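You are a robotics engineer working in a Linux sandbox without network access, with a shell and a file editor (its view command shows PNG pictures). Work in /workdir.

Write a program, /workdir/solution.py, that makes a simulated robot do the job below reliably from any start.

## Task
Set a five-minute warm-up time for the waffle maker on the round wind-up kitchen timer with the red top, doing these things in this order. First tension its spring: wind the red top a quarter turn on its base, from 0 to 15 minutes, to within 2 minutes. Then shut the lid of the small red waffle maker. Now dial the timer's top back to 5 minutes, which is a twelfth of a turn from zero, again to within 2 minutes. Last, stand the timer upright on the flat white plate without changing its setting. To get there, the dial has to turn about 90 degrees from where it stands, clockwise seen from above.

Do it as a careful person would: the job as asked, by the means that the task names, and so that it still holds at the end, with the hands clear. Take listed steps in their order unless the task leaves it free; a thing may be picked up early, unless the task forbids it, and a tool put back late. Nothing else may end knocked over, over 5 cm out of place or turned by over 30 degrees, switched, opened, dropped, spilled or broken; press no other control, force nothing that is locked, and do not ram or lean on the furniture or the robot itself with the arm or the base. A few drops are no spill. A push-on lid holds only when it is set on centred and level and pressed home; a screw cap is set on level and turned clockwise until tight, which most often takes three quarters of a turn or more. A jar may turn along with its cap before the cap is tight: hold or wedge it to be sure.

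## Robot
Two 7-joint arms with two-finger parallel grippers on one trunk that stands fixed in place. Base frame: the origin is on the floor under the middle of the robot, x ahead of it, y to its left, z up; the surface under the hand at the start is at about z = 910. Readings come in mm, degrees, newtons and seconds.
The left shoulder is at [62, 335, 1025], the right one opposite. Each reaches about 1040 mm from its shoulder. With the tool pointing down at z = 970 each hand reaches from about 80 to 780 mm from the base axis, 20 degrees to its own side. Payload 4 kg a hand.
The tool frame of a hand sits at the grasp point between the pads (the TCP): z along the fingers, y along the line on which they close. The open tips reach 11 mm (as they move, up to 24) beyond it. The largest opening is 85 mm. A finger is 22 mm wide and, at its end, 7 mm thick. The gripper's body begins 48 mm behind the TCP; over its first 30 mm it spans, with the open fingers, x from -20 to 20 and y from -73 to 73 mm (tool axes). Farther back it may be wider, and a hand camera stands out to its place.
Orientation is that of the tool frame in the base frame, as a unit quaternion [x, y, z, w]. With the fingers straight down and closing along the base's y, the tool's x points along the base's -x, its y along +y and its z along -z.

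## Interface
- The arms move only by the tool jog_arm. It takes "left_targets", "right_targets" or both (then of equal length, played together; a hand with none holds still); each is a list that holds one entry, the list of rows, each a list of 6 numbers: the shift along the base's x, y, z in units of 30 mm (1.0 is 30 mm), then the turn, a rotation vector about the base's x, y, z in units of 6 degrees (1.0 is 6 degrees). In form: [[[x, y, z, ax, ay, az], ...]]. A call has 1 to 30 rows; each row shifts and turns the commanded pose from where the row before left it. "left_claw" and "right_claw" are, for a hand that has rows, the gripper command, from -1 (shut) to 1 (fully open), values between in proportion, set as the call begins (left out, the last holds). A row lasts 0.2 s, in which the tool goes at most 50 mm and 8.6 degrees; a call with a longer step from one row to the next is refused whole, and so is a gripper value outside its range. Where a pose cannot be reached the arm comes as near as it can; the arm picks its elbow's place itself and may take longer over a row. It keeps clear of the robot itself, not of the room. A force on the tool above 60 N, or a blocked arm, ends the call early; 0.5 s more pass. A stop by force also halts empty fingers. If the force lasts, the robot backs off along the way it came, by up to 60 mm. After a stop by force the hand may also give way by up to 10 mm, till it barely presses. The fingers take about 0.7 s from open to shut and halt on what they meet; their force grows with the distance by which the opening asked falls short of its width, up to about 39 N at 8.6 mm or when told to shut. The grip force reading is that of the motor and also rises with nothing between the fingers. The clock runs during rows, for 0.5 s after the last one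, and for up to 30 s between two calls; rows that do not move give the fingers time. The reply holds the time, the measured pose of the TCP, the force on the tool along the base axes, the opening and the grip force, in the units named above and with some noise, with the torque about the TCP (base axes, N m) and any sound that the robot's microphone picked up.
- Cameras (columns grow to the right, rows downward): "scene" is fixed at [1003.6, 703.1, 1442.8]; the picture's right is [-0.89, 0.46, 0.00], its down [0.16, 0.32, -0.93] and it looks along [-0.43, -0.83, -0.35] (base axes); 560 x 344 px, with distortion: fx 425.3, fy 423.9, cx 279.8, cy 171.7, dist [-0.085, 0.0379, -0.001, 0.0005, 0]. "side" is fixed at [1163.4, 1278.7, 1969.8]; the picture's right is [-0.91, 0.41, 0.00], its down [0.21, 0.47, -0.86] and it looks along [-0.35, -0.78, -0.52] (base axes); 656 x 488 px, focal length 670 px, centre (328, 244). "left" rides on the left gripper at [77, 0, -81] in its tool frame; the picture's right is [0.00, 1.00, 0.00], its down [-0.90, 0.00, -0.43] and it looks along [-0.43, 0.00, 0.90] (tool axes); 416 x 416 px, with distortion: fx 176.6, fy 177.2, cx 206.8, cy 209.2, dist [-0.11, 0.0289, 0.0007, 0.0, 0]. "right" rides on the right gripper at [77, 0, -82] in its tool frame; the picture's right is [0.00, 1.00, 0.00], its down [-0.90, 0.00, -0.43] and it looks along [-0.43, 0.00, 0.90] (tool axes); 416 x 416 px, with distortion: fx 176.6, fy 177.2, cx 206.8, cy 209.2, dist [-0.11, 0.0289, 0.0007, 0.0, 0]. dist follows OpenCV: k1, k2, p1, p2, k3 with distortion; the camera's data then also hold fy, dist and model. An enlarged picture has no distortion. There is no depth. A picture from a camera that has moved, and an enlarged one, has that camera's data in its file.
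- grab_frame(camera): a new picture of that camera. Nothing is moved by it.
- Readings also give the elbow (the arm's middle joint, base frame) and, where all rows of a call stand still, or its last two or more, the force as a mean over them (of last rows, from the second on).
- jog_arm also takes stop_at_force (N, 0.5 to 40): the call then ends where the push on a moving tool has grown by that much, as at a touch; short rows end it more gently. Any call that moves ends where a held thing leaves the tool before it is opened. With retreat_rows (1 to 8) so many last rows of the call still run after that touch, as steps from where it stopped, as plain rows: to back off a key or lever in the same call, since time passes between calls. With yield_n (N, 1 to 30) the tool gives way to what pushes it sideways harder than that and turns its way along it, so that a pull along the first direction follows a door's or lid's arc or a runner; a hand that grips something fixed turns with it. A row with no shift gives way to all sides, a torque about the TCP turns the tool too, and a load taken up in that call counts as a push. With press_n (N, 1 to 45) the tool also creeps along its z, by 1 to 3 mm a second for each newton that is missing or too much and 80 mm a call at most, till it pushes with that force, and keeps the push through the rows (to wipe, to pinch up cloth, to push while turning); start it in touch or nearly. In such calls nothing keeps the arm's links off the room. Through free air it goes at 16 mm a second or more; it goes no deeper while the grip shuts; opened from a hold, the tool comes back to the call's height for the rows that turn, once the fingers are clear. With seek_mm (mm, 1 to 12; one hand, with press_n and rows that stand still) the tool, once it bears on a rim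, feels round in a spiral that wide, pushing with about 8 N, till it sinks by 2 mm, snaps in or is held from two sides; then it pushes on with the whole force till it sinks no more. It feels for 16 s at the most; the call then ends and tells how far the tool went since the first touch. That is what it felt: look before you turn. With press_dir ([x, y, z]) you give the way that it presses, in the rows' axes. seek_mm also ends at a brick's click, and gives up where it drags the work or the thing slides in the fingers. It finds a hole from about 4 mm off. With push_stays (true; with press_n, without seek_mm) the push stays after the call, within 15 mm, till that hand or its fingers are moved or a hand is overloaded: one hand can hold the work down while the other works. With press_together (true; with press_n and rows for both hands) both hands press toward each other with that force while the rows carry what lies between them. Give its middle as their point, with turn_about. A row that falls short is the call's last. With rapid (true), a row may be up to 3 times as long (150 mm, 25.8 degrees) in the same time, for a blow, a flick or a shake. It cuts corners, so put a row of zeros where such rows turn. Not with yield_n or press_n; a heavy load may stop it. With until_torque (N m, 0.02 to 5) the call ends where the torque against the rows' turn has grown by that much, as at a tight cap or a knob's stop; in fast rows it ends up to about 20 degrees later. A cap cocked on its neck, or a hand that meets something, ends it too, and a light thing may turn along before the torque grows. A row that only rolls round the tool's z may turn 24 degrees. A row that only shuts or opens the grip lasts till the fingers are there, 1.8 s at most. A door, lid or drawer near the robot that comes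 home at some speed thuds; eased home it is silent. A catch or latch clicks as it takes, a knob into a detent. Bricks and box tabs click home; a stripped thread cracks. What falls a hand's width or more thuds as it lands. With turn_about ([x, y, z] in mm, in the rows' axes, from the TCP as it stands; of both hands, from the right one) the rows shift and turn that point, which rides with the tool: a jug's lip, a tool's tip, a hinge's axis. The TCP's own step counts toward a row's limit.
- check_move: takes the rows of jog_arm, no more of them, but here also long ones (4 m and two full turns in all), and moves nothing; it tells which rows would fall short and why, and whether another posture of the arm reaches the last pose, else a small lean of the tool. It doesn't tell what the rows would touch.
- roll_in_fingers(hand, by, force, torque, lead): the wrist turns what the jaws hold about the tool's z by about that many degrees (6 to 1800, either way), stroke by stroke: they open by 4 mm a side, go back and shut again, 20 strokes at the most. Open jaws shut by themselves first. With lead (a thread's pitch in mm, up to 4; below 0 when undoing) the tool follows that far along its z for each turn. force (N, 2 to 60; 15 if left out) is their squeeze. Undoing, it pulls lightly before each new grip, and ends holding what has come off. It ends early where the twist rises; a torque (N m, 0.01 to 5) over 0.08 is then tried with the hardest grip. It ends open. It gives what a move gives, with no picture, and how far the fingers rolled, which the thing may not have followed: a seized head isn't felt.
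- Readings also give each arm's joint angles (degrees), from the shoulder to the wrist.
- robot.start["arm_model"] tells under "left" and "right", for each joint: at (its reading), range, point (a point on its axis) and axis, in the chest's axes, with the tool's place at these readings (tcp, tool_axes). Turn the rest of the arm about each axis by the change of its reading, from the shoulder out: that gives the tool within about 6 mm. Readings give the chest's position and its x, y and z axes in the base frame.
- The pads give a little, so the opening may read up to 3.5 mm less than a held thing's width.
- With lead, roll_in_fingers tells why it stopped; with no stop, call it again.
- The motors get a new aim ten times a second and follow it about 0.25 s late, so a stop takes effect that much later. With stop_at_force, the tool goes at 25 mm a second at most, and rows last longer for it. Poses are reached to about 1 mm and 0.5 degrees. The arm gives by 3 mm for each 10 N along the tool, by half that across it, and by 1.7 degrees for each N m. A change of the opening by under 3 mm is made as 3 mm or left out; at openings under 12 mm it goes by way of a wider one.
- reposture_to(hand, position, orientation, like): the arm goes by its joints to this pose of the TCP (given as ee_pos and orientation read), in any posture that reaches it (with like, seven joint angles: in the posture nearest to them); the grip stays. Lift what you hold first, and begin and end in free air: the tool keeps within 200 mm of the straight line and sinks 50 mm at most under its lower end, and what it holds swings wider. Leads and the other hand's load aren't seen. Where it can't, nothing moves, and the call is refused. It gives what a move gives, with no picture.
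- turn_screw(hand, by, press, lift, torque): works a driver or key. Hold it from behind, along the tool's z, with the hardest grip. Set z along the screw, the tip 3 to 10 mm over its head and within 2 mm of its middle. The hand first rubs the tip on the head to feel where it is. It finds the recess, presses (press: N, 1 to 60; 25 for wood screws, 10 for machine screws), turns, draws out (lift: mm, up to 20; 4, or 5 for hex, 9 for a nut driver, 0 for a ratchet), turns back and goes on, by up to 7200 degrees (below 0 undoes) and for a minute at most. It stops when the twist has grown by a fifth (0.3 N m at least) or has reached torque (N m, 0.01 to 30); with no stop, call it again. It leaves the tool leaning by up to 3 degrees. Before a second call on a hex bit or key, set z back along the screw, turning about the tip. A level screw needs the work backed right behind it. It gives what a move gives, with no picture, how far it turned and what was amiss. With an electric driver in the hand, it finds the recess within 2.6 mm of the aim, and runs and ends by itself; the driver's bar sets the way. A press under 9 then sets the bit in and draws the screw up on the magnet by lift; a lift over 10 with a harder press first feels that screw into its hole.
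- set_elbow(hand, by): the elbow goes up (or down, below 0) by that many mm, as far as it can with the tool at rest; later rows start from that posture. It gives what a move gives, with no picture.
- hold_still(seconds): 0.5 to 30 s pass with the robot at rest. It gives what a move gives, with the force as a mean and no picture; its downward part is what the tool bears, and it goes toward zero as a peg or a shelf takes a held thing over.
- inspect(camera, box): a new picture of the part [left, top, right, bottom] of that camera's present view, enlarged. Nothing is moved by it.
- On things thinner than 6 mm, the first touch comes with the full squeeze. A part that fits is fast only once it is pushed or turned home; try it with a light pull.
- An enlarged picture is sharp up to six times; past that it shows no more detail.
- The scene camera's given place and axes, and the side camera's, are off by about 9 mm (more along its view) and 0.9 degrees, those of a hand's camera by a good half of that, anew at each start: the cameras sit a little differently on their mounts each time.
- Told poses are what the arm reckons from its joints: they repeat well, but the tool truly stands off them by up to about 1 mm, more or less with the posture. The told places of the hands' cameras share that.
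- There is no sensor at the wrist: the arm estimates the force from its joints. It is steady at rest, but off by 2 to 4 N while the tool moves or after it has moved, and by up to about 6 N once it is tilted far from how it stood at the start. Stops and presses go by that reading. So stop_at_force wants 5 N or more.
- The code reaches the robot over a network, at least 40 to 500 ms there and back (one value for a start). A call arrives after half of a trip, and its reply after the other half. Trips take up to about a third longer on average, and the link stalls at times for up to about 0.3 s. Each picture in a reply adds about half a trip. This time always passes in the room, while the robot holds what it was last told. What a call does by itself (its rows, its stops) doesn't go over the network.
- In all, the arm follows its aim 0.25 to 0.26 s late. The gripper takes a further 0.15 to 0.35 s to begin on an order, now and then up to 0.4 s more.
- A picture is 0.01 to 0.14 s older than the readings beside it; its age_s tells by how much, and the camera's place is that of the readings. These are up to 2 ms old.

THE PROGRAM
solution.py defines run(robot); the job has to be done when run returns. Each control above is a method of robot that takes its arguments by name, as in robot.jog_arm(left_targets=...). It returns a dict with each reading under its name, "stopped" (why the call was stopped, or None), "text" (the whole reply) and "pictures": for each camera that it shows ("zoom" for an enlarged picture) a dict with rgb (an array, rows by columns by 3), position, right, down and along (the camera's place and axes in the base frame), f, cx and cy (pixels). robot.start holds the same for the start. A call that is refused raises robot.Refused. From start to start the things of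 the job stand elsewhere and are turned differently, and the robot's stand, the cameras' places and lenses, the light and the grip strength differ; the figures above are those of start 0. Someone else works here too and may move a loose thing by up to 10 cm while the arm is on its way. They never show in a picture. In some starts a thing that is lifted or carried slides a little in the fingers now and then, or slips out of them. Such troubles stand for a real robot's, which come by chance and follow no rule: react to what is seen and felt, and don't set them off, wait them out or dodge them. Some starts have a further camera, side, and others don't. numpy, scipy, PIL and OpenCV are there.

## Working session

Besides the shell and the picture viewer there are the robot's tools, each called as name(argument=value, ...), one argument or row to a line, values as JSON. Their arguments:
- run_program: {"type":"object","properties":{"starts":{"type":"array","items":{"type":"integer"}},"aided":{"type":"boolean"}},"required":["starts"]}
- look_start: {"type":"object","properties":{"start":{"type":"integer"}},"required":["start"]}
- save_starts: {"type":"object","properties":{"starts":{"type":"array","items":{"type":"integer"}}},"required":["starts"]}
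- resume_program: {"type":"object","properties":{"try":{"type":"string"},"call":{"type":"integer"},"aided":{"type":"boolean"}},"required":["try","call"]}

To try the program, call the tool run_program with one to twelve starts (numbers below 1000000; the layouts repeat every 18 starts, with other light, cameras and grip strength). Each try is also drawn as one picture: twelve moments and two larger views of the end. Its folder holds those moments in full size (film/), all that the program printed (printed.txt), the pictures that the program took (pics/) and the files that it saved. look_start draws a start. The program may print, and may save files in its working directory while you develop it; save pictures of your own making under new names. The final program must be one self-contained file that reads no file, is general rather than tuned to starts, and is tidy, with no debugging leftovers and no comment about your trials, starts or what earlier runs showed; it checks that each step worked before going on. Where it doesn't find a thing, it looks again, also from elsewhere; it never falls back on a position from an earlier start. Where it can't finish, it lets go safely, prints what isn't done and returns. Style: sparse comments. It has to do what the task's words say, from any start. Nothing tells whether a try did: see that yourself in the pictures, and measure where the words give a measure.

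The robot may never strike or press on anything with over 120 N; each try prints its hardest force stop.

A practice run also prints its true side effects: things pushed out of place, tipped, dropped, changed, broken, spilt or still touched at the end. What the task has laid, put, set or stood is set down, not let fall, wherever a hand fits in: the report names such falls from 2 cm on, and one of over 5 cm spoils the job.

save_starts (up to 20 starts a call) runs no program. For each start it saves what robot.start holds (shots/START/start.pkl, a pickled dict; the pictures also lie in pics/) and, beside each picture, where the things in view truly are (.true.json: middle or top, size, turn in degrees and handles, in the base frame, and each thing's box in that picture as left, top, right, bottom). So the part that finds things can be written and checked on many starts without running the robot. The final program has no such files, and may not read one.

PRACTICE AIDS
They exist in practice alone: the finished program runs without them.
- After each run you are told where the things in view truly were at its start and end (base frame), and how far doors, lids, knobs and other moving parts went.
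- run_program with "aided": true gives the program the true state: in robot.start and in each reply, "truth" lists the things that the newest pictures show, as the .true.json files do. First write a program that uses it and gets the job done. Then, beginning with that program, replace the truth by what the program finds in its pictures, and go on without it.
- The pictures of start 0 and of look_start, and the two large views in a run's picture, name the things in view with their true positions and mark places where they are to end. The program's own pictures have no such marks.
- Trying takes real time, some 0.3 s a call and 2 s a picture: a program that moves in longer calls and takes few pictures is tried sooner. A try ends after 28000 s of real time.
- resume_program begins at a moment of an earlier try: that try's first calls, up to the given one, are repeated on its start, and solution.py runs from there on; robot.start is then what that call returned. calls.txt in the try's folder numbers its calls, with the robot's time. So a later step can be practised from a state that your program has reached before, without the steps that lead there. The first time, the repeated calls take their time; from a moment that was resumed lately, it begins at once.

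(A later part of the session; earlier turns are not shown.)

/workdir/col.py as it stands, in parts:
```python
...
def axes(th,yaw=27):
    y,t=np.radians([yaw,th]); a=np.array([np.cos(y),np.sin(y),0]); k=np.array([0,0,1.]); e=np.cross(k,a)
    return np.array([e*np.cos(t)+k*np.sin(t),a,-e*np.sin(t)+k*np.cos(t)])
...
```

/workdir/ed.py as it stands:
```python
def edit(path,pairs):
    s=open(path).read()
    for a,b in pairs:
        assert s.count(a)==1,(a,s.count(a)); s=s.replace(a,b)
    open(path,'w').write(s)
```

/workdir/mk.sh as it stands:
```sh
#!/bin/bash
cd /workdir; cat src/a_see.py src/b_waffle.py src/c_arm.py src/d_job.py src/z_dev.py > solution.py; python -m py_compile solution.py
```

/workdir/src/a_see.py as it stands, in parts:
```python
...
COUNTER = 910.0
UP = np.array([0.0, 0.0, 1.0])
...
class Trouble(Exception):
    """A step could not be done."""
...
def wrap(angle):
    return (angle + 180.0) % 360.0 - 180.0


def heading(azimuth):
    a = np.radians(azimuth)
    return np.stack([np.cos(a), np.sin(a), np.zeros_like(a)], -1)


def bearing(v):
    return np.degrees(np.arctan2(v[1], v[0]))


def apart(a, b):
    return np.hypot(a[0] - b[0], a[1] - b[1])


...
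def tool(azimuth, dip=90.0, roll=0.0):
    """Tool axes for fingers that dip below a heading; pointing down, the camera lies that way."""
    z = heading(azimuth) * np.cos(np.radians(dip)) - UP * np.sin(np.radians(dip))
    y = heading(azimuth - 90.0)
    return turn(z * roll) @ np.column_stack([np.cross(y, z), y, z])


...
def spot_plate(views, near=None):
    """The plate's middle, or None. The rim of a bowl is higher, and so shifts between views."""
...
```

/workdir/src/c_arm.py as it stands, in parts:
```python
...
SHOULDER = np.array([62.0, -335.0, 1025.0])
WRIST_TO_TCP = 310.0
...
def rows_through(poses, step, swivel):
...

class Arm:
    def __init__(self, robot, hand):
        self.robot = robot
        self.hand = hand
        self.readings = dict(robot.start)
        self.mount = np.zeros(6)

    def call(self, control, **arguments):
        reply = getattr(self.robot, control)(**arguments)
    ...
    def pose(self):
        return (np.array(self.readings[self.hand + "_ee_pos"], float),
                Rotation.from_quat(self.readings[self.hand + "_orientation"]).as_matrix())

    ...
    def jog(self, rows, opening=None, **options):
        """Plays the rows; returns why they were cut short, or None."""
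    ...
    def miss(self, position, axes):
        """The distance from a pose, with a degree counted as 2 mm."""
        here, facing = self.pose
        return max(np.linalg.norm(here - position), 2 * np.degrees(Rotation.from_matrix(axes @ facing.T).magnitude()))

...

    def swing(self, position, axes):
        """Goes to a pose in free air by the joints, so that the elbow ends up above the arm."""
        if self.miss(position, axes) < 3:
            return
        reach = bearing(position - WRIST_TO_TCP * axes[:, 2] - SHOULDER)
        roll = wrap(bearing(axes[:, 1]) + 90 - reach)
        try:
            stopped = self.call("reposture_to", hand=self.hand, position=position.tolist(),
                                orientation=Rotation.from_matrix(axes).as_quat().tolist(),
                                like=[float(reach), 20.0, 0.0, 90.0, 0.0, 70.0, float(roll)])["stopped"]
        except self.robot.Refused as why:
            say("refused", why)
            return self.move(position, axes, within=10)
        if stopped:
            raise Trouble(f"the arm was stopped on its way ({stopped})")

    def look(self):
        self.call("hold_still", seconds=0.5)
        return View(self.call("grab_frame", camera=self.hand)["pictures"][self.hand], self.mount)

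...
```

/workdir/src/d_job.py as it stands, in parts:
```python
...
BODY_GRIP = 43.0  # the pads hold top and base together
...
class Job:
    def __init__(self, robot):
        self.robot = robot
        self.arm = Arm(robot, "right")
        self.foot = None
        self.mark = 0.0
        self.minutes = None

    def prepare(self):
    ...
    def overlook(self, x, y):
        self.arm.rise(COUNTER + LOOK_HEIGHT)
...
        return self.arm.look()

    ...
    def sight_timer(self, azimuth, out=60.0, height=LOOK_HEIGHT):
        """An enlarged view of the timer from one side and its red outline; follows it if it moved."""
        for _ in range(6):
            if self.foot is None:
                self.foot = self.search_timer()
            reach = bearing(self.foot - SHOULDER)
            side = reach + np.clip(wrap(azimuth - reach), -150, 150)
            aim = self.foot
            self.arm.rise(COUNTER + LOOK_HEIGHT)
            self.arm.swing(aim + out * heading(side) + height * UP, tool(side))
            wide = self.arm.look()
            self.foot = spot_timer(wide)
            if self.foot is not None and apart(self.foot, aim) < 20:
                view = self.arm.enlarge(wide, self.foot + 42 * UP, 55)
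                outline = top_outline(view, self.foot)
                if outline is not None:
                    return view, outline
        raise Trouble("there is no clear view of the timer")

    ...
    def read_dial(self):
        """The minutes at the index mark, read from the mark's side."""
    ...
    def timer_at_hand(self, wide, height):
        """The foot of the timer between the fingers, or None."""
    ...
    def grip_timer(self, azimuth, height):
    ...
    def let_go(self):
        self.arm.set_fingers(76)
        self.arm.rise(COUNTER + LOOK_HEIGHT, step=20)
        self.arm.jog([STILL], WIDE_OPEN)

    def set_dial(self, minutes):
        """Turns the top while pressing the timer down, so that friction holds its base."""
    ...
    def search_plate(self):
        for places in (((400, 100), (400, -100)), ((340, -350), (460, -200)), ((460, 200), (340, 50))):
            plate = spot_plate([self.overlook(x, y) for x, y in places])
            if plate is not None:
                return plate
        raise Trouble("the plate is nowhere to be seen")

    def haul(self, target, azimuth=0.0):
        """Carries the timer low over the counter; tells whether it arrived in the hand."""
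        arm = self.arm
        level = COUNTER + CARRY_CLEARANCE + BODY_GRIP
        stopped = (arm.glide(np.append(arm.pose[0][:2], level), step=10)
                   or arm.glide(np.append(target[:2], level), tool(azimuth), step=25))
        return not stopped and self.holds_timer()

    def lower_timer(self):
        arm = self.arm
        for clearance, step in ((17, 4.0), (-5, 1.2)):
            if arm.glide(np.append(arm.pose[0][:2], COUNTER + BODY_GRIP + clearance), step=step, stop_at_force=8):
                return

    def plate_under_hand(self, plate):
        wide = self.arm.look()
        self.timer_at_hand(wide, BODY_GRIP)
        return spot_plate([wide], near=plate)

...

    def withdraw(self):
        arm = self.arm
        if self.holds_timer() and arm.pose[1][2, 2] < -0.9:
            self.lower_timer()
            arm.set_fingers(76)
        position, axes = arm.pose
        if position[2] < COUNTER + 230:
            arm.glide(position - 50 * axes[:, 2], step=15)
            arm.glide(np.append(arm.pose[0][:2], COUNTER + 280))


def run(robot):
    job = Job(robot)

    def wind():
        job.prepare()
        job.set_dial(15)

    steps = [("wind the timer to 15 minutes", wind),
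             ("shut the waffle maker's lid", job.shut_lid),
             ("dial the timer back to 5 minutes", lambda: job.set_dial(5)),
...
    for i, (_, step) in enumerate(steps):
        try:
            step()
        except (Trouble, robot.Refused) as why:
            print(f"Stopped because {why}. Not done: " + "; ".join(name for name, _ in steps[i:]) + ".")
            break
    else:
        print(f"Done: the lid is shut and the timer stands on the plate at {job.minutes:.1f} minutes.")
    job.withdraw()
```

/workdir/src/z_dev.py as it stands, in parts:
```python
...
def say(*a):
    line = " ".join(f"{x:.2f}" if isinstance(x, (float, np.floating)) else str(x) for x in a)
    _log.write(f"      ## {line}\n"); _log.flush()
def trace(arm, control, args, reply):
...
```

```bash
cd /workdir && python - <<'EOF'
from ed import edit
edit('src/c_arm.py',[('''    def swing(self, position, axes):
        """Goes to a pose in free air by the joints, so that the elbow ends up above the arm."""
        if self.miss(position, axes) < 3:
            return
        reach = bearing(position - WRIST_TO_TCP * axes[:, 2] - SHOULDER)
        roll = wrap(bearing(axes[:, 1]) + 90 - reach)
''','''    def point_down(self, position, azimuth):
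        """Goes to a pose with the fingers down, rolling the way that the wrist has room for."""
        here, facing = self.pose
        if facing[2, 2] < -0.98:
            reach, roll = arm_angles(here, facing)
            halfway = (reach + roll + sum(arm_angles(position, tool(azimuth)))) / 2
            poses = [self.pose, ((here + position) / 2, tool(halfway)), (position, tool(azimuth))]
            if self.jog(rows_through(poses, 35.0, 8.0)):
                raise Trouble("the arm was stopped on its way")
        if self.miss(position, tool(azimuth)) > 8 or abs(self.readings[self.hand + "_joint angles"][2]) > 40:
            self.swing(position, tool(azimuth))

    def swing(self, position, axes):
        """Goes to a pose in free air by the joints, so that the elbow ends up above the arm."""
        reach, roll = arm_angles(position, axes)
'''),
('''class Arm:''','''def arm_angles(position, axes):
    """The right arm's bearing and wrist roll at a pose, with the elbow above the arm."""
    reach = bearing(position - WRIST_TO_TCP * axes[:, 2] - SHOULDER)
    return reach, wrap(bearing(axes[:, 1]) + 90 - reach)


class Arm:''')])
edit('src/d_job.py',[("self.arm.swing(np.array([x, y, COUNTER + 240]), tool(0.0))","self.arm.point_down(np.array([x, y, COUNTER + 240]), 0.0)"),
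("self.arm.swing(aim + out * heading(side) + height * UP, tool(side))","self.arm.point_down(aim + out * heading(side) + height * UP, side)"),
('''        self.mark = 0.0
''','''        self.mark = 0.0
        self.plate = None
'''),
('''            plate = spot_plate([self.overlook(x, y) for x, y in places])
            if plate is not None:
                return plate
''','''            self.plate = spot_plate([self.overlook(x, y) for x, y in places])
            if self.plate is not None:
                return
'''),
])
s=open('src/d_job.py').read()
i=s.index('    def plate_under_hand'); j=s.index('    def withdraw')
s=s[:i]+'''    def over_plate(self):
        """Looks for the plate past the held timer; tells whether the timer is over its middle."""
        wide = self.arm.look()
        self.timer_at_hand(wide, BODY_GRIP)
        seen = spot_plate([wide], near=self.plate)
        if seen is None:
            return False
        self.plate = seen
        return apart(seen, self.arm.pose[0]) < 11

    def carry_timer(self):
        """Sets the timer down where the plate is seen under it, or else back where it stood."""
        self.grip_timer(0.0, BODY_GRIP)
        for azimuth in (0.0, 0.0, 30.0, -30.0, 0.0):
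            if not self.haul(self.plate, azimuth):
                break
            if self.over_plate():
                self.lower_timer()
                if self.over_plate():
                    break
        else:
            if self.haul(self.foot):
                self.lower_timer()
        self.let_go()
        self.foot = np.append(self.arm.pose[0][:2], COUNTER)

    def dial_back(self):
        self.search_plate()
        self.set_dial(5)

    def stand_on_plate(self):
        for _ in range(4):
            self.carry_timer()
            self.read_dial()
            say("end", self.foot, self.plate, self.minutes)
            if apart(self.foot, self.plate) < 20 and self.foot[2] > COUNTER + 2.5 and abs(self.minutes - 5) < 1.5:
                return
            self.dial_back()
        raise Trouble("the timer did not stay on the plate")

'''+s[j:]
s=s.replace("lambda: job.set_dial(5)),","job.dial_back),")
open('src/d_job.py','w').write(s)
EOF
./mk.sh
cat > sm.py <<'EOF'
import sys,re,glob
# one line per run: weakest margins, retries, slides
for d in sys.argv[1:]:
    L=open(d+'/trace.txt').read().split('\n'); g=lambda k:[l.split(k,1)[1].strip() for l in L if k in l]
    num=lambda s:[float(x) for x in re.findall(r'-?\d+\.?\d*',s)]
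    ah=[num(x) for x in g('## at hand')]; pl=[num(x) for x in g('## plate')]; ze=[num(x) for x in g('## zero')]
    ag=[min(num(x)) for x in g('## agreement')]; q=[num(l.split(' q[')[1].split(']')[0]) for l in L if ' q[' in l][1:]
    print(d.split('/')[-1],'mount',[num(x)[-1] for x in g('## mount')],'dial',[x.split()[-1] for x in g('## dial')],'zero %.2f/%.2f'%(min(z[0] for z in ze),min(z[1] for z in ze)),
      'agr',ag,'plate',[f'{p[3]:.2f}/{p[4]:.2f}' for p in pl],'hand',[round(max(map(abs,a[:3]))) for a in ah],'rep',sum(' rep ' in l for l in L),'thud',sum('thud' in l for l in L),
      'stops',[l.split('hand):')[-1][:28] for l in L if 'stopped' in l or 'refused' in l])
EOF
python sm.py runs/009_*
```

```text
009_start102 mount [0.1] dial ['0.04', '15.71', '14.38', '5.90', '5.40'] zero 0.78/0.07 agr [0.44, 0.74, 0.51, 0.76] plate ['0.43/0.20', '0.37/0.17', '0.42/0.18', '0.30/0.20'] hand [1, 1, 1, 2, 2] rep 18 thud 0 stops [' the force on the tool chang']
009_start104 mount [0.19] dial ['0.02', '15.62', '14.92', '5.54', '4.06'] zero 0.79/0.09 agr [0.48, 0.84] plate ['0.37/0.26', '0.37/0.18', '0.40/0.17', '0.30/0.23'] hand [1, 0, 1, 1, 1] rep 18 thud 0 stops [' the force on the tool chang']
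009_start105 mount [0.12] dial ['0.02', '15.69', '14.35', '5.56', '4.69'] zero 0.90/0.09 agr [0.64, 0.77, 0.36, 0.72] plate ['0.45/0.22', '0.44/0.19', '0.32/0.15', '0.35/0.22'] hand [1, 0, 1, 1, 1] rep 20 thud 0 stops [' the force on the tool chang']
009_start106 mount [0.12] dial ['0.00', '15.65', '14.21', '5.60', '5.02'] zero 0.82/0.08 agr [0.66, 0.76, 0.47, 0.71] plate ['0.41/0.22', '0.40/0.18', '0.46/0.16', '0.41/0.21'] hand [1, 1, 1, 3, 3] rep 19 thud 0 stops [' the force on the tool chang']
009_start107 mount [0.13] dial ['0.00', '15.40', '14.06', '5.60', '4.96'] zero 0.91/0.08 agr [0.71, 0.78, 0.39, 0.73] plate ['0.36/0.19', '0.44/0.16', '0.46/0.15', '0.39/0.19'] hand [1, 0, 1, 3, 3] rep 18 thud 1 stops [' the force on the tool chang']
009_start108 mount [0.11] dial ['0.02', '15.52', '14.15', '5.52', '5.10'] zero 0.89/0.08 agr [0.68, 0.77, 0.32, 0.64] plate ['0.40/0.19', '0.47/0.18', '0.31/0.17', '0.28/0.23'] hand [2, 1, 1, 2, 0] rep 20 thud 1 stops [' the force on the tool chang']
```

run_program(
  starts=[104,109,110,111,112,113],
  aided=true,
)

```text
start 104: the program ran to its end; ended at 284 s after 145 calls; force stops 0; side effects: none; picture: runs/011_start104/film.png
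truly, at the start (base frame, mm): dial middle [383.0, -334.0, 958.0], turned to 0.0 degrees (shut 0.0, open 355.0); waffle maker lid middle [901.0, -85.0, 1036.0], turned to 114.0 degrees (shut 0.0, open 114.0); kitchen timer middle [383.0, -334.0, 927.0], turned -39.0 degrees; side plate middle [257.0, 10.0, 920.0], turned 88.0 degrees; cereal bowl middle [515.0, 227.0, 962.0], turned -90.0 degrees; cinnamon shaker flap middle [670.0, -35.0, 1073.0], turned to 88.0 degrees (shut 0.0, open 110.0); teaspoon measure middle [545.0, -13.0, 935.0], turned 166.0 degrees; half teaspoon measure middle [570.0, 7.0, 933.0], turned 160.0 degrees; cinnamon shaker cap middle [670.0, -36.0, 1047.0], turned -124.0 degrees; amber sweetener bottle middle [599.0, -57.0, 976.0], turned -90.0 degrees; sweetener bottle cap middle [468.0, -165.0, 917.0], turned -90.0 degrees; tablespoon measure middle [581.0, 35.0, 938.0], turned 173.0 degrees; mixing beaker middle [685.0, 99.0, 1023.0], turned 84.0 degrees; cinnamon shaker middle [670.0, -36.0, 990.0], turned -124.0 degrees; blender button middle [525.0, -382.0, 969.0], slid to -0.0 (shut 0.0, open 3.0); cream cheese slice middle [699.0, 97.0, 989.0]
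truly, at the end (base frame, mm): dial middle [258.0, 10.0, 964.0], turned to 26.0 degrees (shut 0.0, open 355.0); waffle maker lid middle [856.0, 9.0, 1002.0], turned to -0.0 degrees (shut 0.0, open 114.0); kitchen timer middle [258.0, 10.0, 933.0], turned -34.0 degrees; side plate middle [257.0, 10.0, 920.0], turned 88.0 degrees; sweetener bottle cap middle [468.0, -165.0, 917.0], turned -90.0 degrees; teaspoon measure middle [545.0, -13.0, 935.0], turned 166.0 degrees
truly, parts that move: dial turns from 0 (shut) to 355 (open) degrees: 0 at the start, 0 to 95.2 on the way, 26 at the end; waffle maker lid turns from 0 (shut) to 114 (open) degrees: 114 at the start, -0 to 114 on the way, -0 at the end; cinnamon shaker flap turns from 0 (shut) to 110 (open) degrees: 88 at the start, 88 to 88 on the way, 88 at the end; blender button slides from 0 (shut) to 3 (open) mm: -0 at the start, -0 to -0 on the way, -0 at the end; salt mill button slides from 0 (shut) to 3 (open) mm: -0 at the start, -0 to -0 on the way, -0 at the end; pepper mill button slides from 0 (shut) to 3 (open) mm: -0 at the start, -0 to -0 on the way, -0 at the end; waffle maker dial turns from 0 (shut) to 90 (open) degrees: 0 at the start, 0 to 0 on the way, 0 at the end; mint box lid turns from 0 (shut) to 100 (open) degrees: -0 at the start, -0 to -0 on the way, -0 at the end
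Done: the lid is shut and the timer stands on the plate at 4.5 minutes.

start 109: the program ran to its end; ended at 212 s after 155 calls; force stops 0; side effects: none; picture: runs/011_start109/film.png
truly, at the start (base frame, mm): dial middle [278.0, -292.0, 958.0], turned to 0.0 degrees (shut 0.0, open 355.0); waffle maker lid middle [901.0, -85.0, 1036.0], turned to 114.0 degrees (shut 0.0, open 114.0); kitchen timer middle [278.0, -292.0, 927.0], turned 112.0 degrees; side plate middle [294.0, 204.0, 920.0], turned -115.0 degrees; sweetener bottle cap middle [468.0, -165.0, 917.0], turned -90.0 degrees; cereal bowl middle [515.0, 227.0, 962.0], turned -90.0 degrees; cinnamon shaker flap middle [670.0, -35.0, 1073.0], turned to 88.0 degrees (shut 0.0, open 110.0); teaspoon measure middle [545.0, -13.0, 935.0], turned 166.0 degrees; half teaspoon measure middle [570.0, 7.0, 933.0], turned 160.0 degrees; cinnamon shaker cap middle [670.0, -36.0, 1047.0], turned -124.0 degrees; amber sweetener bottle middle [599.0, -57.0, 976.0], turned -90.0 degrees; tablespoon measure middle [581.0, 35.0, 938.0], turned 173.0 degrees; blender button middle [525.0, -382.0, 969.0], slid to -0.0 (shut 0.0, open 3.0); mixing beaker middle [685.0, 99.0, 1023.0], turned 84.0 degrees; cinnamon shaker middle [670.0, -36.0, 990.0], turned -124.0 degrees; cream cheese slice middle [699.0, 97.0, 989.0]
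truly, at the end (base frame, mm): dial middle [296.0, 205.0, 964.0], turned to 30.8 degrees (shut 0.0, open 355.0); waffle maker lid middle [855.0, 9.0, 1002.0], turned to -0.0 degrees (shut 0.0, open 114.0); kitchen timer middle [296.0, 205.0, 933.0], turned 116.0 degrees; side plate middle [294.0, 204.0, 920.0], turned -115.0 degrees; cereal bowl middle [515.0, 227.0, 962.0], turned -90.0 degrees; tablespoon measure middle [581.0, 35.0, 938.0], turned 173.0 degrees; half teaspoon measure middle [570.0, 7.0, 933.0], turned 160.0 degrees; teaspoon measure middle [545.0, -13.0, 935.0], turned 166.0 degrees; mixing beaker middle [685.0, 99.0, 1023.0], turned 84.0 degrees; cream cheese lump middle [684.0, 95.0, 958.0]; cream cheese slice middle [699.0, 97.0, 989.0]; cutlery drawer middle [396.0, 15.0, 758.0], slid to 0.0 (shut 0.0, open 360.0); amber sweetener bottle middle [599.0, -57.0, 976.0], turned -90.0 degrees; cinnamon shaker flap middle [670.0, -35.0, 1073.0], turned to 88.0 degrees (shut 0.0, open 110.0); cinnamon shaker cap middle [670.0, -36.0, 1047.0], turned -124.0 degrees; cinnamon shaker middle [670.0, -36.0, 990.0], turned -124.0 degrees
truly, parts that move: dial turns from 0 (shut) to 355 (open) degrees: 0 at the start, 0 to 95.2 on the way, 30.8 at the end; waffle maker lid turns from 0 (shut) to 114 (open) degrees: 114 at the start, -0 to 114 on the way, -0 at the end; cinnamon shaker flap turns from 0 (shut) to 110 (open) degrees: 88 at the start, 88 to 88 on the way, 88 at the end; blender button slides from 0 (shut) to 3 (open) mm: -0 at the start, -0 to -0 on the way, -0 at the end; left gadget drawer slides from 0 (shut) to 360 (open) mm: 0 at the start, 0 to 0 on the way, 0 at the end; cutlery drawer slides from 0 (shut) to 360 (open) mm: 0 at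 the start, 0 to 0 on the way, 0 at the end; salt mill button slides from 0 (shut) to 3 (open) mm: -0 at the start, -0 to -0 on the way, -0 at the end; pepper mill button slides from 0 (shut) to 3 (open) mm: -0 at the start, -0 to -0 on the way, -0 at the end
Done: the lid is shut and the timer stands on the plate at 5.2 minutes.

start 110: the program ran to its end; ended at 223 s after 153 calls; force stops 0; side effects: none; picture: runs/011_start110/film.png
truly, at the start (base frame, mm): dial middle [341.0, -233.0, 958.0], turned to 0.0 degrees (shut 0.0, open 355.0); waffle maker lid middle [901.0, -85.0, 1036.0], turned to 114.0 degrees (shut 0.0, open 114.0); kitchen timer middle [341.0, -233.0, 927.0], turned 23.0 degrees; side plate middle [289.0, 184.0, 920.0], turned -3.0 degrees; cereal bowl middle [515.0, 227.0, 962.0], turned -90.0 degrees; sweetener bottle cap middle [468.0, -165.0, 917.0], turned -90.0 degrees; teaspoon measure middle [545.0, -13.0, 935.0], turned 166.0 degrees; cinnamon shaker flap middle [670.0, -35.0, 1073.0], turned to 88.0 degrees (shut 0.0, open 110.0); half teaspoon measure middle [570.0, 7.0, 933.0], turned 160.0 degrees; blender button middle [525.0, -382.0, 969.0], slid to -0.0 (shut 0.0, open 3.0); amber sweetener bottle middle [599.0, -57.0, 976.0], turned -90.0 degrees; tablespoon measure middle [581.0, 35.0, 938.0], turned 173.0 degrees; cinnamon shaker cap middle [670.0, -36.0, 1047.0], turned -124.0 degrees; mixing beaker middle [685.0, 99.0, 1023.0], turned 84.0 degrees; cream cheese slice middle [699.0, 97.0, 989.0]; cinnamon shaker middle [670.0, -36.0, 990.0], turned -124.0 degrees
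truly, at the end (base frame, mm): dial middle [293.0, 183.0, 964.0], turned to 32.3 degrees (shut 0.0, open 355.0); waffle maker lid middle [856.0, 10.0, 1002.0], turned to -0.0 degrees (shut 0.0, open 114.0); kitchen timer middle [293.0, 183.0, 933.0], turned 26.0 degrees; side plate middle [289.0, 184.0, 920.0], turned -3.0 degrees; cereal bowl middle [515.0, 227.0, 962.0], turned -90.0 degrees; teaspoon measure middle [545.0, -13.0, 935.0], turned 166.0 degrees; half teaspoon measure middle [570.0, 7.0, 933.0], turned 160.0 degrees; tablespoon measure middle [581.0, 35.0, 938.0], turned 173.0 degrees; amber sweetener bottle middle [599.0, -57.0, 976.0], turned -90.0 degrees; cinnamon shaker flap middle [670.0, -35.0, 1073.0], turned to 88.0 degrees (shut 0.0, open 110.0); mixing beaker middle [685.0, 99.0, 1023.0], turned 84.0 degrees; cinnamon shaker cap middle [670.0, -36.0, 1047.0], turned -124.0 degrees; sweetener bottle cap middle [468.0, -165.0, 917.0], turned -90.0 degrees; cream cheese slice middle [699.0, 97.0, 989.0]; cream cheese lump middle [684.0, 95.0, 958.0]; cinnamon shaker middle [670.0, -36.0, 990.0], turned -124.0 degrees
truly, parts that move: dial turns from 0 (shut) to 355 (open) degrees: 0 at the start, 0 to 95.3 on the way, 32.3 at the end; waffle maker lid turns from 0 (shut) to 114 (open) degrees: 114 at the start, -0 to 114 on the way, -0 at the end; cinnamon shaker flap turns from 0 (shut) to 110 (open) degrees: 88 at the start, 88 to 88 on the way, 88 at the end; blender button slides from 0 (shut) to 3 (open) mm: -0 at the start, -0 to -0 on the way, -0 at the end; cutlery drawer slides from 0 (shut) to 360 (open) mm: 0 at the start, 0 to 0 on the way, 0 at the end; left gadget drawer slides from 0 (shut) to 360 (open) mm: 0 at the start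, 0 to 0 on the way, 0 at the end; salt mill button slides from 0 (shut) to 3 (open) mm: -0 at the start, -0 to -0 on the way, -0 at the end; pepper mill button slides from 0 (shut) to 3 (open) mm: -0 at the start, -0 to -0 on the way, -0 at the end
Done: the lid is shut and the timer stands on the plate at 5.5 minutes.

start 111: the program ran to its end; ended at 392 s after 234 calls; force stops 0; side effects: none; picture: runs/011_start111/film.png
truly, at the start (base frame, mm): dial middle [424.0, -306.0, 958.0], turned to 0.0 degrees (shut 0.0, open 355.0); waffle maker lid middle [951.0, -35.0, 1036.0], turned to 114.0 degrees (shut 0.0, open 114.0); kitchen timer middle [424.0, -306.0, 927.0], turned -94.0 degrees; side plate middle [349.0, 19.0, 920.0], turned 28.0 degrees; sweetener bottle cap middle [518.0, -115.0, 917.0], turned -90.0 degrees; cereal bowl middle [565.0, 277.0, 962.0], turned -90.0 degrees; blender button middle [575.0, -332.0, 969.0], slid to -0.0 (shut 0.0, open 3.0); teaspoon measure middle [595.0, 37.0, 935.0], turned 166.0 degrees; half teaspoon measure middle [620.0, 57.0, 933.0], turned 160.0 degrees; cinnamon shaker flap middle [720.0, 15.0, 1073.0], turned to 88.0 degrees (shut 0.0, open 110.0); amber sweetener bottle middle [649.0, -7.0, 976.0], turned -90.0 degrees; tablespoon measure middle [631.0, 85.0, 938.0], turned 173.0 degrees; stick blender middle [575.0, -441.0, 940.0], turned -90.0 degrees; cinnamon shaker cap middle [721.0, 14.0, 1047.0], turned -124.0 degrees; mixing beaker middle [735.0, 149.0, 1023.0], turned 84.0 degrees; cinnamon shaker middle [721.0, 14.0, 990.0], turned -124.0 degrees
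truly, at the end (base frame, mm): dial middle [351.0, 18.0, 964.0], turned to 31.7 degrees (shut 0.0, open 355.0); waffle maker lid middle [906.0, 60.0, 1002.0], turned to -0.0 degrees (shut 0.0, open 114.0); kitchen timer middle [351.0, 18.0, 933.0], turned -101.0 degrees; side plate middle [349.0, 19.0, 920.0], turned 28.0 degrees; sweetener bottle cap middle [518.0, -115.0, 917.0], turned -90.0 degrees; teaspoon measure middle [595.0, 37.0, 935.0], turned 166.0 degrees; half teaspoon measure middle [620.0, 57.0, 933.0], turned 160.0 degrees; amber sweetener bottle middle [649.0, -7.0, 976.0], turned -90.0 degrees; cereal bowl middle [565.0, 277.0, 962.0], turned -90.0 degrees; tablespoon measure middle [631.0, 85.0, 938.0], turned 173.0 degrees; cinnamon shaker flap middle [720.0, 15.0, 1073.0], turned to 88.0 degrees (shut 0.0, open 110.0)
truly, parts that move: dial turns from 0 (shut) to 355 (open) degrees: 0 at the start, 0 to 94.7 on the way, 31.7 at the end; waffle maker lid turns from 0 (shut) to 114 (open) degrees: 114 at the start, -0 to 114 on the way, -0 at the end; blender button slides from 0 (shut) to 3 (open) mm: -0 at the start, -0 to -0 on the way, -0 at the end; cinnamon shaker flap turns from 0 (shut) to 110 (open) degrees: 88 at the start, 88 to 88 on the way, 88 at the end; left gadget drawer slides from 0 (shut) to 360 (open) mm: 0 at the start, 0 to 0 on the way, 0 at the end; salt mill button slides from 0 (shut) to 3 (open) mm: -0 at the start, -0 to -0 on the way, -0 at the end; pepper mill button slides from 0 (shut) to 3 (open) mm: -0 at the start, -0 to -0 on the way, -0 at the end; waffle maker dial turns from 0 (shut) to 90 (open) degrees: 0 at the start, 0 to 0 on the way, 0 at the end
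Done: the lid is shut and the timer stands on the plate at 5.4 minutes.

start 112: the program ran to its end; ended at 262 s after 141 calls; force stops 0; side effects: none; picture: runs/011_start112/film.png
truly, at the start (base frame, mm): dial middle [426.0, -249.0, 958.0], turned to 0.0 degrees (shut 0.0, open 355.0); waffle maker lid middle [901.0, -85.0, 1036.0], turned to 114.0 degrees (shut 0.0, open 114.0); kitchen timer middle [426.0, -249.0, 927.0], turned -136.0 degrees; side plate middle [336.0, 32.0, 920.0], turned 160.0 degrees; sweetener bottle cap middle [468.0, -165.0, 917.0], turned -90.0 degrees; cereal bowl middle [515.0, 227.0, 962.0], turned -90.0 degrees; cinnamon shaker flap middle [670.0, -35.0, 1073.0], turned to 88.0 degrees (shut 0.0, open 110.0); teaspoon measure middle [545.0, -13.0, 935.0], turned 166.0 degrees; half teaspoon measure middle [570.0, 7.0, 933.0], turned 160.0 degrees; cinnamon shaker cap middle [670.0, -36.0, 1047.0], turned -124.0 degrees; amber sweetener bottle middle [599.0, -57.0, 976.0], turned -90.0 degrees; tablespoon measure middle [581.0, 35.0, 938.0], turned 173.0 degrees; blender button middle [525.0, -382.0, 969.0], slid to -0.0 (shut 0.0, open 3.0); mixing beaker middle [685.0, 99.0, 1023.0], turned 84.0 degrees; cinnamon shaker middle [670.0, -36.0, 990.0], turned -124.0 degrees; cream cheese slice middle [699.0, 97.0, 989.0]
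truly, at the end (base frame, mm): dial middle [339.0, 34.0, 964.0], turned to 30.5 degrees (shut 0.0, open 355.0); waffle maker lid middle [855.0, 9.0, 1002.0], turned to -0.0 degrees (shut 0.0, open 114.0); kitchen timer middle [339.0, 34.0, 933.0], turned -136.0 degrees; side plate middle [336.0, 32.0, 920.0], turned 160.0 degrees; cereal bowl middle [515.0, 227.0, 962.0], turned -90.0 degrees; teaspoon measure middle [545.0, -13.0, 935.0], turned 166.0 degrees; half teaspoon measure middle [570.0, 7.0, 933.0], turned 160.0 degrees; tablespoon measure middle [581.0, 35.0, 938.0], turned 173.0 degrees; amber sweetener bottle middle [599.0, -57.0, 976.0], turned -90.0 degrees; sweetener bottle cap middle [468.0, -165.0, 917.0], turned -90.0 degrees; cinnamon shaker flap middle [670.0, -35.0, 1073.0], turned to 88.0 degrees (shut 0.0, open 110.0); cinnamon shaker cap middle [670.0, -36.0, 1047.0], turned -124.0 degrees; mixing beaker middle [685.0, 99.0, 1023.0], turned 84.0 degrees; cinnamon shaker middle [670.0, -36.0, 990.0], turned -124.0 degrees; cutlery drawer middle [396.0, 15.0, 758.0], slid to 0.0 (shut 0.0, open 360.0); cream cheese slice middle [699.0, 97.0, 989.0]
truly, parts that move: dial turns from 0 (shut) to 355 (open) degrees: 0 at the start, 0 to 95.3 on the way, 30.5 at the end; waffle maker lid turns from 0 (shut) to 114 (open) degrees: 114 at the start, -0 to 114 on the way, -0 at the end; cinnamon shaker flap turns from 0 (shut) to 110 (open) degrees: 88 at the start, 88 to 88 on the way, 88 at the end; blender button slides from 0 (shut) to 3 (open) mm: -0 at the start, -0 to -0 on the way, -0 at the end; salt mill button slides from 0 (shut) to 3 (open) mm: -0 at the start, -0 to -0 on the way, -0 at the end; pepper mill button slides from 0 (shut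) to 3 (open) mm: -0 at the start, -0 to -0 on the way, -0 at the end; waffle maker dial turns from 0 (shut) to 90 (open) degrees: 0 at the start, 0 to 0 on the way, 0 at the end; mint box lid turns from 0 (shut) to 100 (open) degrees: -0 at the start, -0 to -0 on the way, -0 at the end
Done: the lid is shut and the timer stands on the plate at 5.1 minutes.

start 113: the program ran to its end; ended at 242 s after 140 calls; force stops 0; side effects: none; picture: runs/011_start113/film.png
truly, at the start (base frame, mm): dial middle [390.0, -253.0, 958.0], turned to 0.0 degrees (shut 0.0, open 355.0); waffle maker lid middle [901.0, -135.0, 1036.0], turned to 114.0 degrees (shut 0.0, open 114.0); kitchen timer middle [390.0, -253.0, 927.0], turned 175.0 degrees; side plate middle [364.0, -41.0, 920.0], turned -170.0 degrees; cereal bowl middle [515.0, 177.0, 962.0], turned -90.0 degrees; sweetener bottle cap middle [468.0, -215.0, 917.0], turned -90.0 degrees; cinnamon shaker flap middle [670.0, -85.0, 1073.0], turned to 88.0 degrees (shut 0.0, open 110.0); teaspoon measure middle [545.0, -63.0, 935.0], turned 166.0 degrees; half teaspoon measure middle [570.0, -43.0, 933.0], turned 160.0 degrees; tablespoon measure middle [581.0, -15.0, 938.0], turned 173.0 degrees; cinnamon shaker cap middle [670.0, -86.0, 1047.0], turned -124.0 degrees; amber sweetener bottle middle [599.0, -107.0, 976.0], turned -90.0 degrees; mixing beaker middle [685.0, 49.0, 1023.0], turned 84.0 degrees; blender button middle [525.0, -432.0, 969.0], slid to -0.0 (shut 0.0, open 3.0); cream cheese slice middle [699.0, 47.0, 989.0]; cinnamon shaker middle [670.0, -86.0, 990.0], turned -124.0 degrees
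truly, at the end (base frame, mm): dial middle [366.0, -40.0, 964.0], turned to 28.4 degrees (shut 0.0, open 355.0); waffle maker lid middle [856.0, -40.0, 1002.0], turned to -0.0 degrees (shut 0.0, open 114.0); kitchen timer middle [366.0, -40.0, 933.0], turned 172.0 degrees; side plate middle [364.0, -41.0, 920.0], turned -170.0 degrees; cereal bowl middle [515.0, 177.0, 962.0], turned -90.0 degrees; teaspoon measure middle [545.0, -63.0, 935.0], turned 166.0 degrees; half teaspoon measure middle [570.0, -43.0, 933.0], turned 160.0 degrees; cinnamon shaker flap middle [670.0, -85.0, 1073.0], turned to 88.0 degrees (shut 0.0, open 110.0); amber sweetener bottle middle [599.0, -107.0, 976.0], turned -90.0 degrees; tablespoon measure middle [581.0, -15.0, 938.0], turned 173.0 degrees; cinnamon shaker cap middle [670.0, -86.0, 1047.0], turned -124.0 degrees; mixing beaker middle [685.0, 49.0, 1023.0], turned 84.0 degrees; sweetener bottle cap middle [468.0, -215.0, 917.0], turned -90.0 degrees; cinnamon shaker middle [670.0, -86.0, 990.0], turned -124.0 degrees; cream cheese slice middle [699.0, 47.0, 989.0]; cream cheese lump middle [684.0, 45.0, 958.0]
truly, parts that move: dial turns from 0 (shut) to 355 (open) degrees: 0 at the start, 0 to 94.8 on the way, 28.4 at the end; waffle maker lid turns from 0 (shut) to 114 (open) degrees: 114 at the start, -0 to 114 on the way, -0 at the end; cinnamon shaker flap turns from 0 (shut) to 110 (open) degrees: 88 at the start, 88 to 88 on the way, 88 at the end; blender button slides from 0 (shut) to 3 (open) mm: -0 at the start, -0 to -0 on the way, -0 at the end; cutlery drawer slides from 0 (shut) to 360 (open) mm: 0 at the start, 0 to 0 on the way, 0 at the end; pepper mill button slides from 0 (shut) to 3 (open) mm: -0 at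 the start, -0 to -0 on the way, -0 at the end; salt mill button slides from 0 (shut) to 3 (open) mm: -0 at the start, -0 to -0 on the way, -0 at the end; waffle maker dial turns from 0 (shut) to 90 (open) degrees: 0 at the start, 0 to 0 on the way, 0 at the end
Done: the lid is shut and the timer stands on the plate at 4.8 minutes.
```

```bash
cd /workdir && ls && ls runs | tail -30 && wc -l src/*.py && cat src/d_job.py
```

```text
__pycache__
cal0.py
col.py
dev.py
dial0.py
dials.pkl
e1.py
e2.py
e3.py
e4.py
ed.py
lib.py
mk.sh
mont.py
mount.pkl
o0.txt
o180.txt
opt.py
opt2.py
optl.py
path.py
path2.py
path3.py
path4.py
path_core.py
pics
runs
shots
sm.py
solution.py
src
start0
t2.py
t3.py
t4.py
t_see.py
t_w.py
tr.sh
truth.py
wm0.py
wm1.py
002_start0
003_start0
004_start0
005_start0
005_start5
006_start0
007_start0
008_start0
008_start1
008_start15
008_start3
009_start102
009_start104
009_start105
009_start106
009_start107
009_start108
010_start108
011_start104
011_start109
011_start110
011_start111
011_start112
011_start113
  281 src/a_see.py
  102 src/b_waffle.py
  126 src/c_arm.py
  311 src/d_job.py
   15 src/x_lid.py
   10 src/x_lid2.py
   22 src/z_dev.py
  867 total


# ---------------------------------------------------------------- the job

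LOOK_HEIGHT = 135.0
HOVER_HEIGHT = 105.0
DIAL_GRIP = 58.0  # the pads hold the top alone
BODY_GRIP = 43.0  # the pads hold top and base together
CARRY_CLEARANCE = 36.0
TRAVEL = COUNTER + 320.0
RUN_DOWN = 0.9  # minutes; the timer ticks while the robot works

# The lid's tab rides between the fingers: one pushes it, the other then bears it down.
# Lid angle, finger opening, tool swing from the hinge, dip and roll, lower fingertip in the lid's frame.
LID_PATH = np.array([
    (-1, 85, 25, 34, -38, 145, -15, 3),
    (8, 85, 24, 34, -40, 143, -13, 2),
    (20, 65, 20, 34, -43, 141.5, -10, 1),
    (32, 47, 15, 33, -43, 141.5, -6, 0),
    (45, 30, 10, 31, -40, 141, -2, 0),
    (75, 30, 3, 30, -15, 141, 3, 0),
    (114, 30, -5, 28, 25, 140, 4, 2),
], float)
LID_STOPS = (45, 41, 37, 33, 29, 26, 23, 20, 17, 14, 11, 8, -1)  # the fingers open a little at each


def lid_pose(state, angle):
    _, opening, swing, dip, roll, *tip = [np.interp(angle, LID_PATH[:, 0], column) for column in LID_PATH.T]
    axes = tool(state[3] + swing, dip, roll)
    return state[:3] + tip @ lid_axes(state[3], angle) - axes @ fingertip(opening), axes


class Job:
    def __init__(self, robot):
        self.robot = robot
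        self.arm = Arm(robot, "right")
        self.foot = None
        self.mark = 0.0
        self.plate = None
        self.minutes = None

    def prepare(self):
        Arm(self.robot, "left").move(np.array([250.0, 540.0, TRAVEL]), tool(220.0), within=30)
        self.foot = spot_timer(self.arm.look())
        for _ in range(3):
            sightings = [self.sight_timer(azimuth) for azimuth in (120.0, 0.0, -120.0)]
            sightings.append(self.sight_timer(0.0, out=0.0, height=220.0))
            mount, misfit = fit_mount(sightings, self.foot)
            say("mount", mount, misfit)
            if misfit < 0.4:
                self.arm.mount = mount
                marks = [find_mark(View(view.picture, mount), fit_timer(View(view.picture, mount), outline, self.foot)[0])
                         for view, outline in sightings[:3]]
                self.mark = next((mark for mark in marks if mark is not None), 0.0)
                return
        raise Trouble("the pictures of the timer do not agree with each other")

    # ------------------------------------------------------------ timer

    def overlook(self, x, y):
        self.arm.rise(COUNTER + LOOK_HEIGHT)
        self.arm.point_down(np.array([x, y, COUNTER + 240]), 0.0)
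        return self.arm.look()

    def search_timer(self):
        for x, y in ((400, -200), (400, 100), (400, -450), (520, -150)):
            foot = spot_timer(self.overlook(x, y))
            if foot is not None:
                return foot
        raise Trouble("the timer is nowhere to be seen")

    def sight_timer(self, azimuth, out=60.0, height=LOOK_HEIGHT):
        """An enlarged view of the timer from one side and its red outline; follows it if it moved."""
        for _ in range(6):
            if self.foot is None:
                self.foot = self.search_timer()
            reach = bearing(self.foot - SHOULDER)
            side = reach + np.clip(wrap(azimuth - reach), -150, 150)
            aim = self.foot
            self.arm.rise(COUNTER + LOOK_HEIGHT)
            self.arm.point_down(aim + out * heading(side) + height * UP, side)
            wide = self.arm.look()
            self.foot = spot_timer(wide)
            if self.foot is not None and apart(self.foot, aim) < 20:
                view = self.arm.enlarge(wide, self.foot + 42 * UP, 55)
                outline = top_outline(view, self.foot)
                if outline is not None:
                    return view, outline
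        raise Trouble("there is no clear view of the timer")

    def locate_timer(self, azimuth, **stand):
        view, outline = self.sight_timer(azimuth, **stand)
        self.foot, misfit = fit_timer(view, outline, self.foot)
        say("timer", self.foot, misfit)
        return view, misfit < 0.8 and -4 < self.foot[2] - COUNTER < PLATE_RIM

    def read_dial(self):
        """The minutes at the index mark, read from the mark's side."""
        for offset in (0, 0, 120, -120, 25, -25, 60, 180, -60):
            view, _ = self.locate_timer(self.mark + offset)
            mark = find_mark(view, self.foot)
            if mark is not None:
                self.mark = mark
                zero = find_zero(view, self.foot)
                say("dial", mark, zero, zero is not None and wrap(mark - zero) / 6)
                if zero is not None and abs(wrap(mark - bearing(view.eye - self.foot))) < 45:
                    self.minutes = wrap(mark - zero) / DEGREES_PER_MINUTE
                    return self.minutes
        raise Trouble("the timer's dial cannot be read")

    def timer_at_hand(self, wide, height):
        """The foot of the timer between the fingers, or None."""
        expected = self.arm.pose[0] - height * UP
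        outline = top_outline(wide, expected)
        if outline is None:
            return None
        foot, misfit = fit_timer(wide, outline, expected)
        say("at hand", foot - expected, misfit)
        return foot

    def holds_timer(self):
        return abs(self.arm.opening - 2 * TIMER_RADIUS + 1) < 5

    def grip_timer(self, azimuth, height):
        arm = self.arm
        for attempt in range(5):
            _, upright = self.locate_timer(azimuth, out=0.0, height=HOVER_HEIGHT + 8 * attempt)
            if not upright:
                continue
            arm.move(self.foot + (TIMER_TOP[-1][1] + 25) * UP, tool(azimuth), within=1.0, opening=76)
            blocked = arm.glide(self.foot + height * UP, tool(azimuth), step=5, stop_at_force=12)
            seen = None if blocked else self.timer_at_hand(arm.look(), height)
            if seen is not None and apart(seen, self.foot) < 4:
                arm.set_fingers(0)
                if self.holds_timer():
                    return
            self.let_go()
        raise Trouble("the timer could not be gripped")

    def let_go(self):
        self.arm.set_fingers(76)
        self.arm.rise(COUNTER + LOOK_HEIGHT, step=20)
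        self.arm.jog([STILL], WIDE_OPEN)

    def set_dial(self, minutes):
        """Turns the top while pressing the timer down, so that friction holds its base."""
        for press in (14, 20, 26, 30, None):
            if -0.3 < self.read_dial() - minutes < 1.4:
                return
            angle = -DEGREES_PER_MINUTE * (minutes + RUN_DOWN - self.minutes)
            if press is None:
                raise Trouble(f"the dial stays at {self.minutes:.1f} minutes")
            self.grip_timer(-angle / 2, DIAL_GRIP)
            count = int(np.ceil(abs(angle) / 5))
            self.arm.jog([STILL] * 5 + [[0, 0, 0, 0, 0, float(angle / count / 6)]] * count + [STILL], press_n=press)
            self.let_go()

    # ------------------------------------------------------------ waffle maker

    def search_waffle_maker(self):
        arm = self.arm
        for direction in (10.0, 45.0, -25.0):
            views = []
            for x, y, swivel in ((520.0, -100.0, -5), (620.0, -260.0, 15)):
                arm.swing(np.array([x, y, TRAVEL + 10]), tool(direction + swivel, 35.0))
                views.append(arm.look())
            fit = WaffleFit(views)
            state = fit.search()
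            say("search", state)
            if state is not None and fit.agreement(state) > 0.3:
                return state
        raise Trouble("the open waffle maker is nowhere to be seen")

    def measure_waffle_maker(self, state):
        """The state refined by two close views, or None if it is not there."""
        arm, views = self.arm, []
        middle = state[:3] + 30 * lid_axes(state[3], 0.0)[0] + 30 * UP
        for swivel in (15.0, -30.0):
            azimuth = state[3] + swivel
            arm.move(middle - 200 * heading(azimuth) + 180 * UP, tool(azimuth, 33.0), within=15, opening=WIDE_OPEN)
            views.append(arm.enlarge(arm.look(), middle + 10 * UP, 130))
        fit = WaffleFit(views)
        fits = [fit.refine(np.append(state[:4], angle), [10.0, 3.0]) for angle in (state[4], 0.0, 70.0, 110.0)]
        best = max(fits, key=lambda x: fit.score(x, state[:3]))
        say("waffle", best)
        return best if fit.agreement(best) > 0.3 else None

    def ease_lid_down(self, state):
        arm = self.arm
        position, axes = lid_pose(state, state[4])
        back = position - 45 * axes[:, 2]
        arm.move(back + 50 * UP, axes, within=10, opening=LID_PATH[-1, 1])
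        arm.move(back, axes, within=1.5)
        if WaffleFit([arm.look()]).agreement(state, [RED]) > 0.3 and not arm.glide(position, axes, step=5, stop_at_force=8):
            angle = state[4]
            for end in (end for end in LID_STOPS if end < state[4]):
                count = int(np.ceil((angle - end) / np.interp(end, (0, 8, 45), (0.4, 1.5, 3.0))))
                poses = [lid_pose(state, a) for a in np.linspace(angle, end, count + 1)]
                if arm.jog(rows_through(poses, 30.0, 7.0), np.interp(end, *LID_PATH.T[:2]), stop_at_force=14):
                    break
                angle = end
        position, axes = arm.pose
        arm.move(position - 50 * axes[:, 2], step=12, within=10)
        arm.glide(arm.pose[0] + 70 * UP)

    def shut_lid(self):
        self.arm.rise(TRAVEL - 60)
        state = None
        for _ in range(5):
            state = self.measure_waffle_maker(self.search_waffle_maker() if state is None else state)
            if state is not None and state[4] < 6:
                self.arm.move(np.array([560.0, -200.0, TRAVEL]), tool(10.0, 45.0), within=30)
                return
            if state is not None:
                self.ease_lid_down(state)
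        raise Trouble("the lid did not come down")

    # ------------------------------------------------------------ plate

    def search_plate(self):
        for places in (((400, 100), (400, -100)), ((340, -350), (460, -200)), ((460, 200), (340, 50))):
            self.plate = spot_plate([self.overlook(x, y) for x, y in places])
            if self.plate is not None:
                return
        raise Trouble("the plate is nowhere to be seen")

    def haul(self, target, azimuth=0.0):
        """Carries the timer low over the counter; tells whether it arrived in the hand."""
        arm = self.arm
        level = COUNTER + CARRY_CLEARANCE + BODY_GRIP
        stopped = (arm.glide(np.append(arm.pose[0][:2], level), step=10)
                   or arm.glide(np.append(target[:2], level), tool(azimuth), step=25))
        return not stopped and self.holds_timer()

    def lower_timer(self):
        arm = self.arm
        for clearance, step in ((17, 4.0), (-5, 1.2)):
            if arm.glide(np.append(arm.pose[0][:2], COUNTER + BODY_GRIP + clearance), step=step, stop_at_force=8):
                return

    def over_plate(self):
        """Looks for the plate past the held timer; tells whether the timer is over its middle."""
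        wide = self.arm.look()
        self.timer_at_hand(wide, BODY_GRIP)
        seen = spot_plate([wide], near=self.plate)
        if seen is None:
            return False
        self.plate = seen
        return apart(seen, self.arm.pose[0]) < 11

    def carry_timer(self):
        """Sets the timer down where the plate is seen under it, or else back where it stood."""
        self.grip_timer(0.0, BODY_GRIP)
        for azimuth in (0.0, 0.0, 30.0, -30.0, 0.0):
            if not self.haul(self.plate, azimuth):
                break
            if self.over_plate():
                self.lower_timer()
                if self.over_plate():
                    break
        else:
            if self.haul(self.foot):
                self.lower_timer()
        self.let_go()
        self.foot = np.append(self.arm.pose[0][:2], COUNTER)

    def dial_back(self):
        self.search_plate()
        self.set_dial(5)

    def stand_on_plate(self):
        for _ in range(4):
            self.carry_timer()
            self.read_dial()
            say("end", self.foot, self.plate, self.minutes)
            if apart(self.foot, self.plate) < 20 and self.foot[2] > COUNTER + 2.5 and abs(self.minutes - 5) < 1.5:
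                return
            self.dial_back()
        raise Trouble("the timer did not stay on the plate")

    def withdraw(self):
        arm = self.arm
        if self.holds_timer() and arm.pose[1][2, 2] < -0.9:
            self.lower_timer()
            arm.set_fingers(76)
        position, axes = arm.pose
        if position[2] < COUNTER + 230:
            arm.glide(position - 50 * axes[:, 2], step=15)
            arm.glide(np.append(arm.pose[0][:2], COUNTER + 280))


def run(robot):
    job = Job(robot)

    def wind():
        job.prepare()
        job.set_dial(15)

    steps = [("wind the timer to 15 minutes", wind),
             ("shut the waffle maker's lid", job.shut_lid),
             ("dial the timer back to 5 minutes", job.dial_back),
             ("stand the timer on the plate", job.stand_on_plate)]
    for i, (_, step) in enumerate(steps):
        try:
            step()
        except (Trouble, robot.Refused) as why:
            print(f"Stopped because {why}. Not done: " + "; ".join(name for name, _ in steps[i:]) + ".")
            break
    else:
        print(f"Done: the lid is shut and the timer stands on the plate at {job.minutes:.1f} minutes.")
    job.withdraw()
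```

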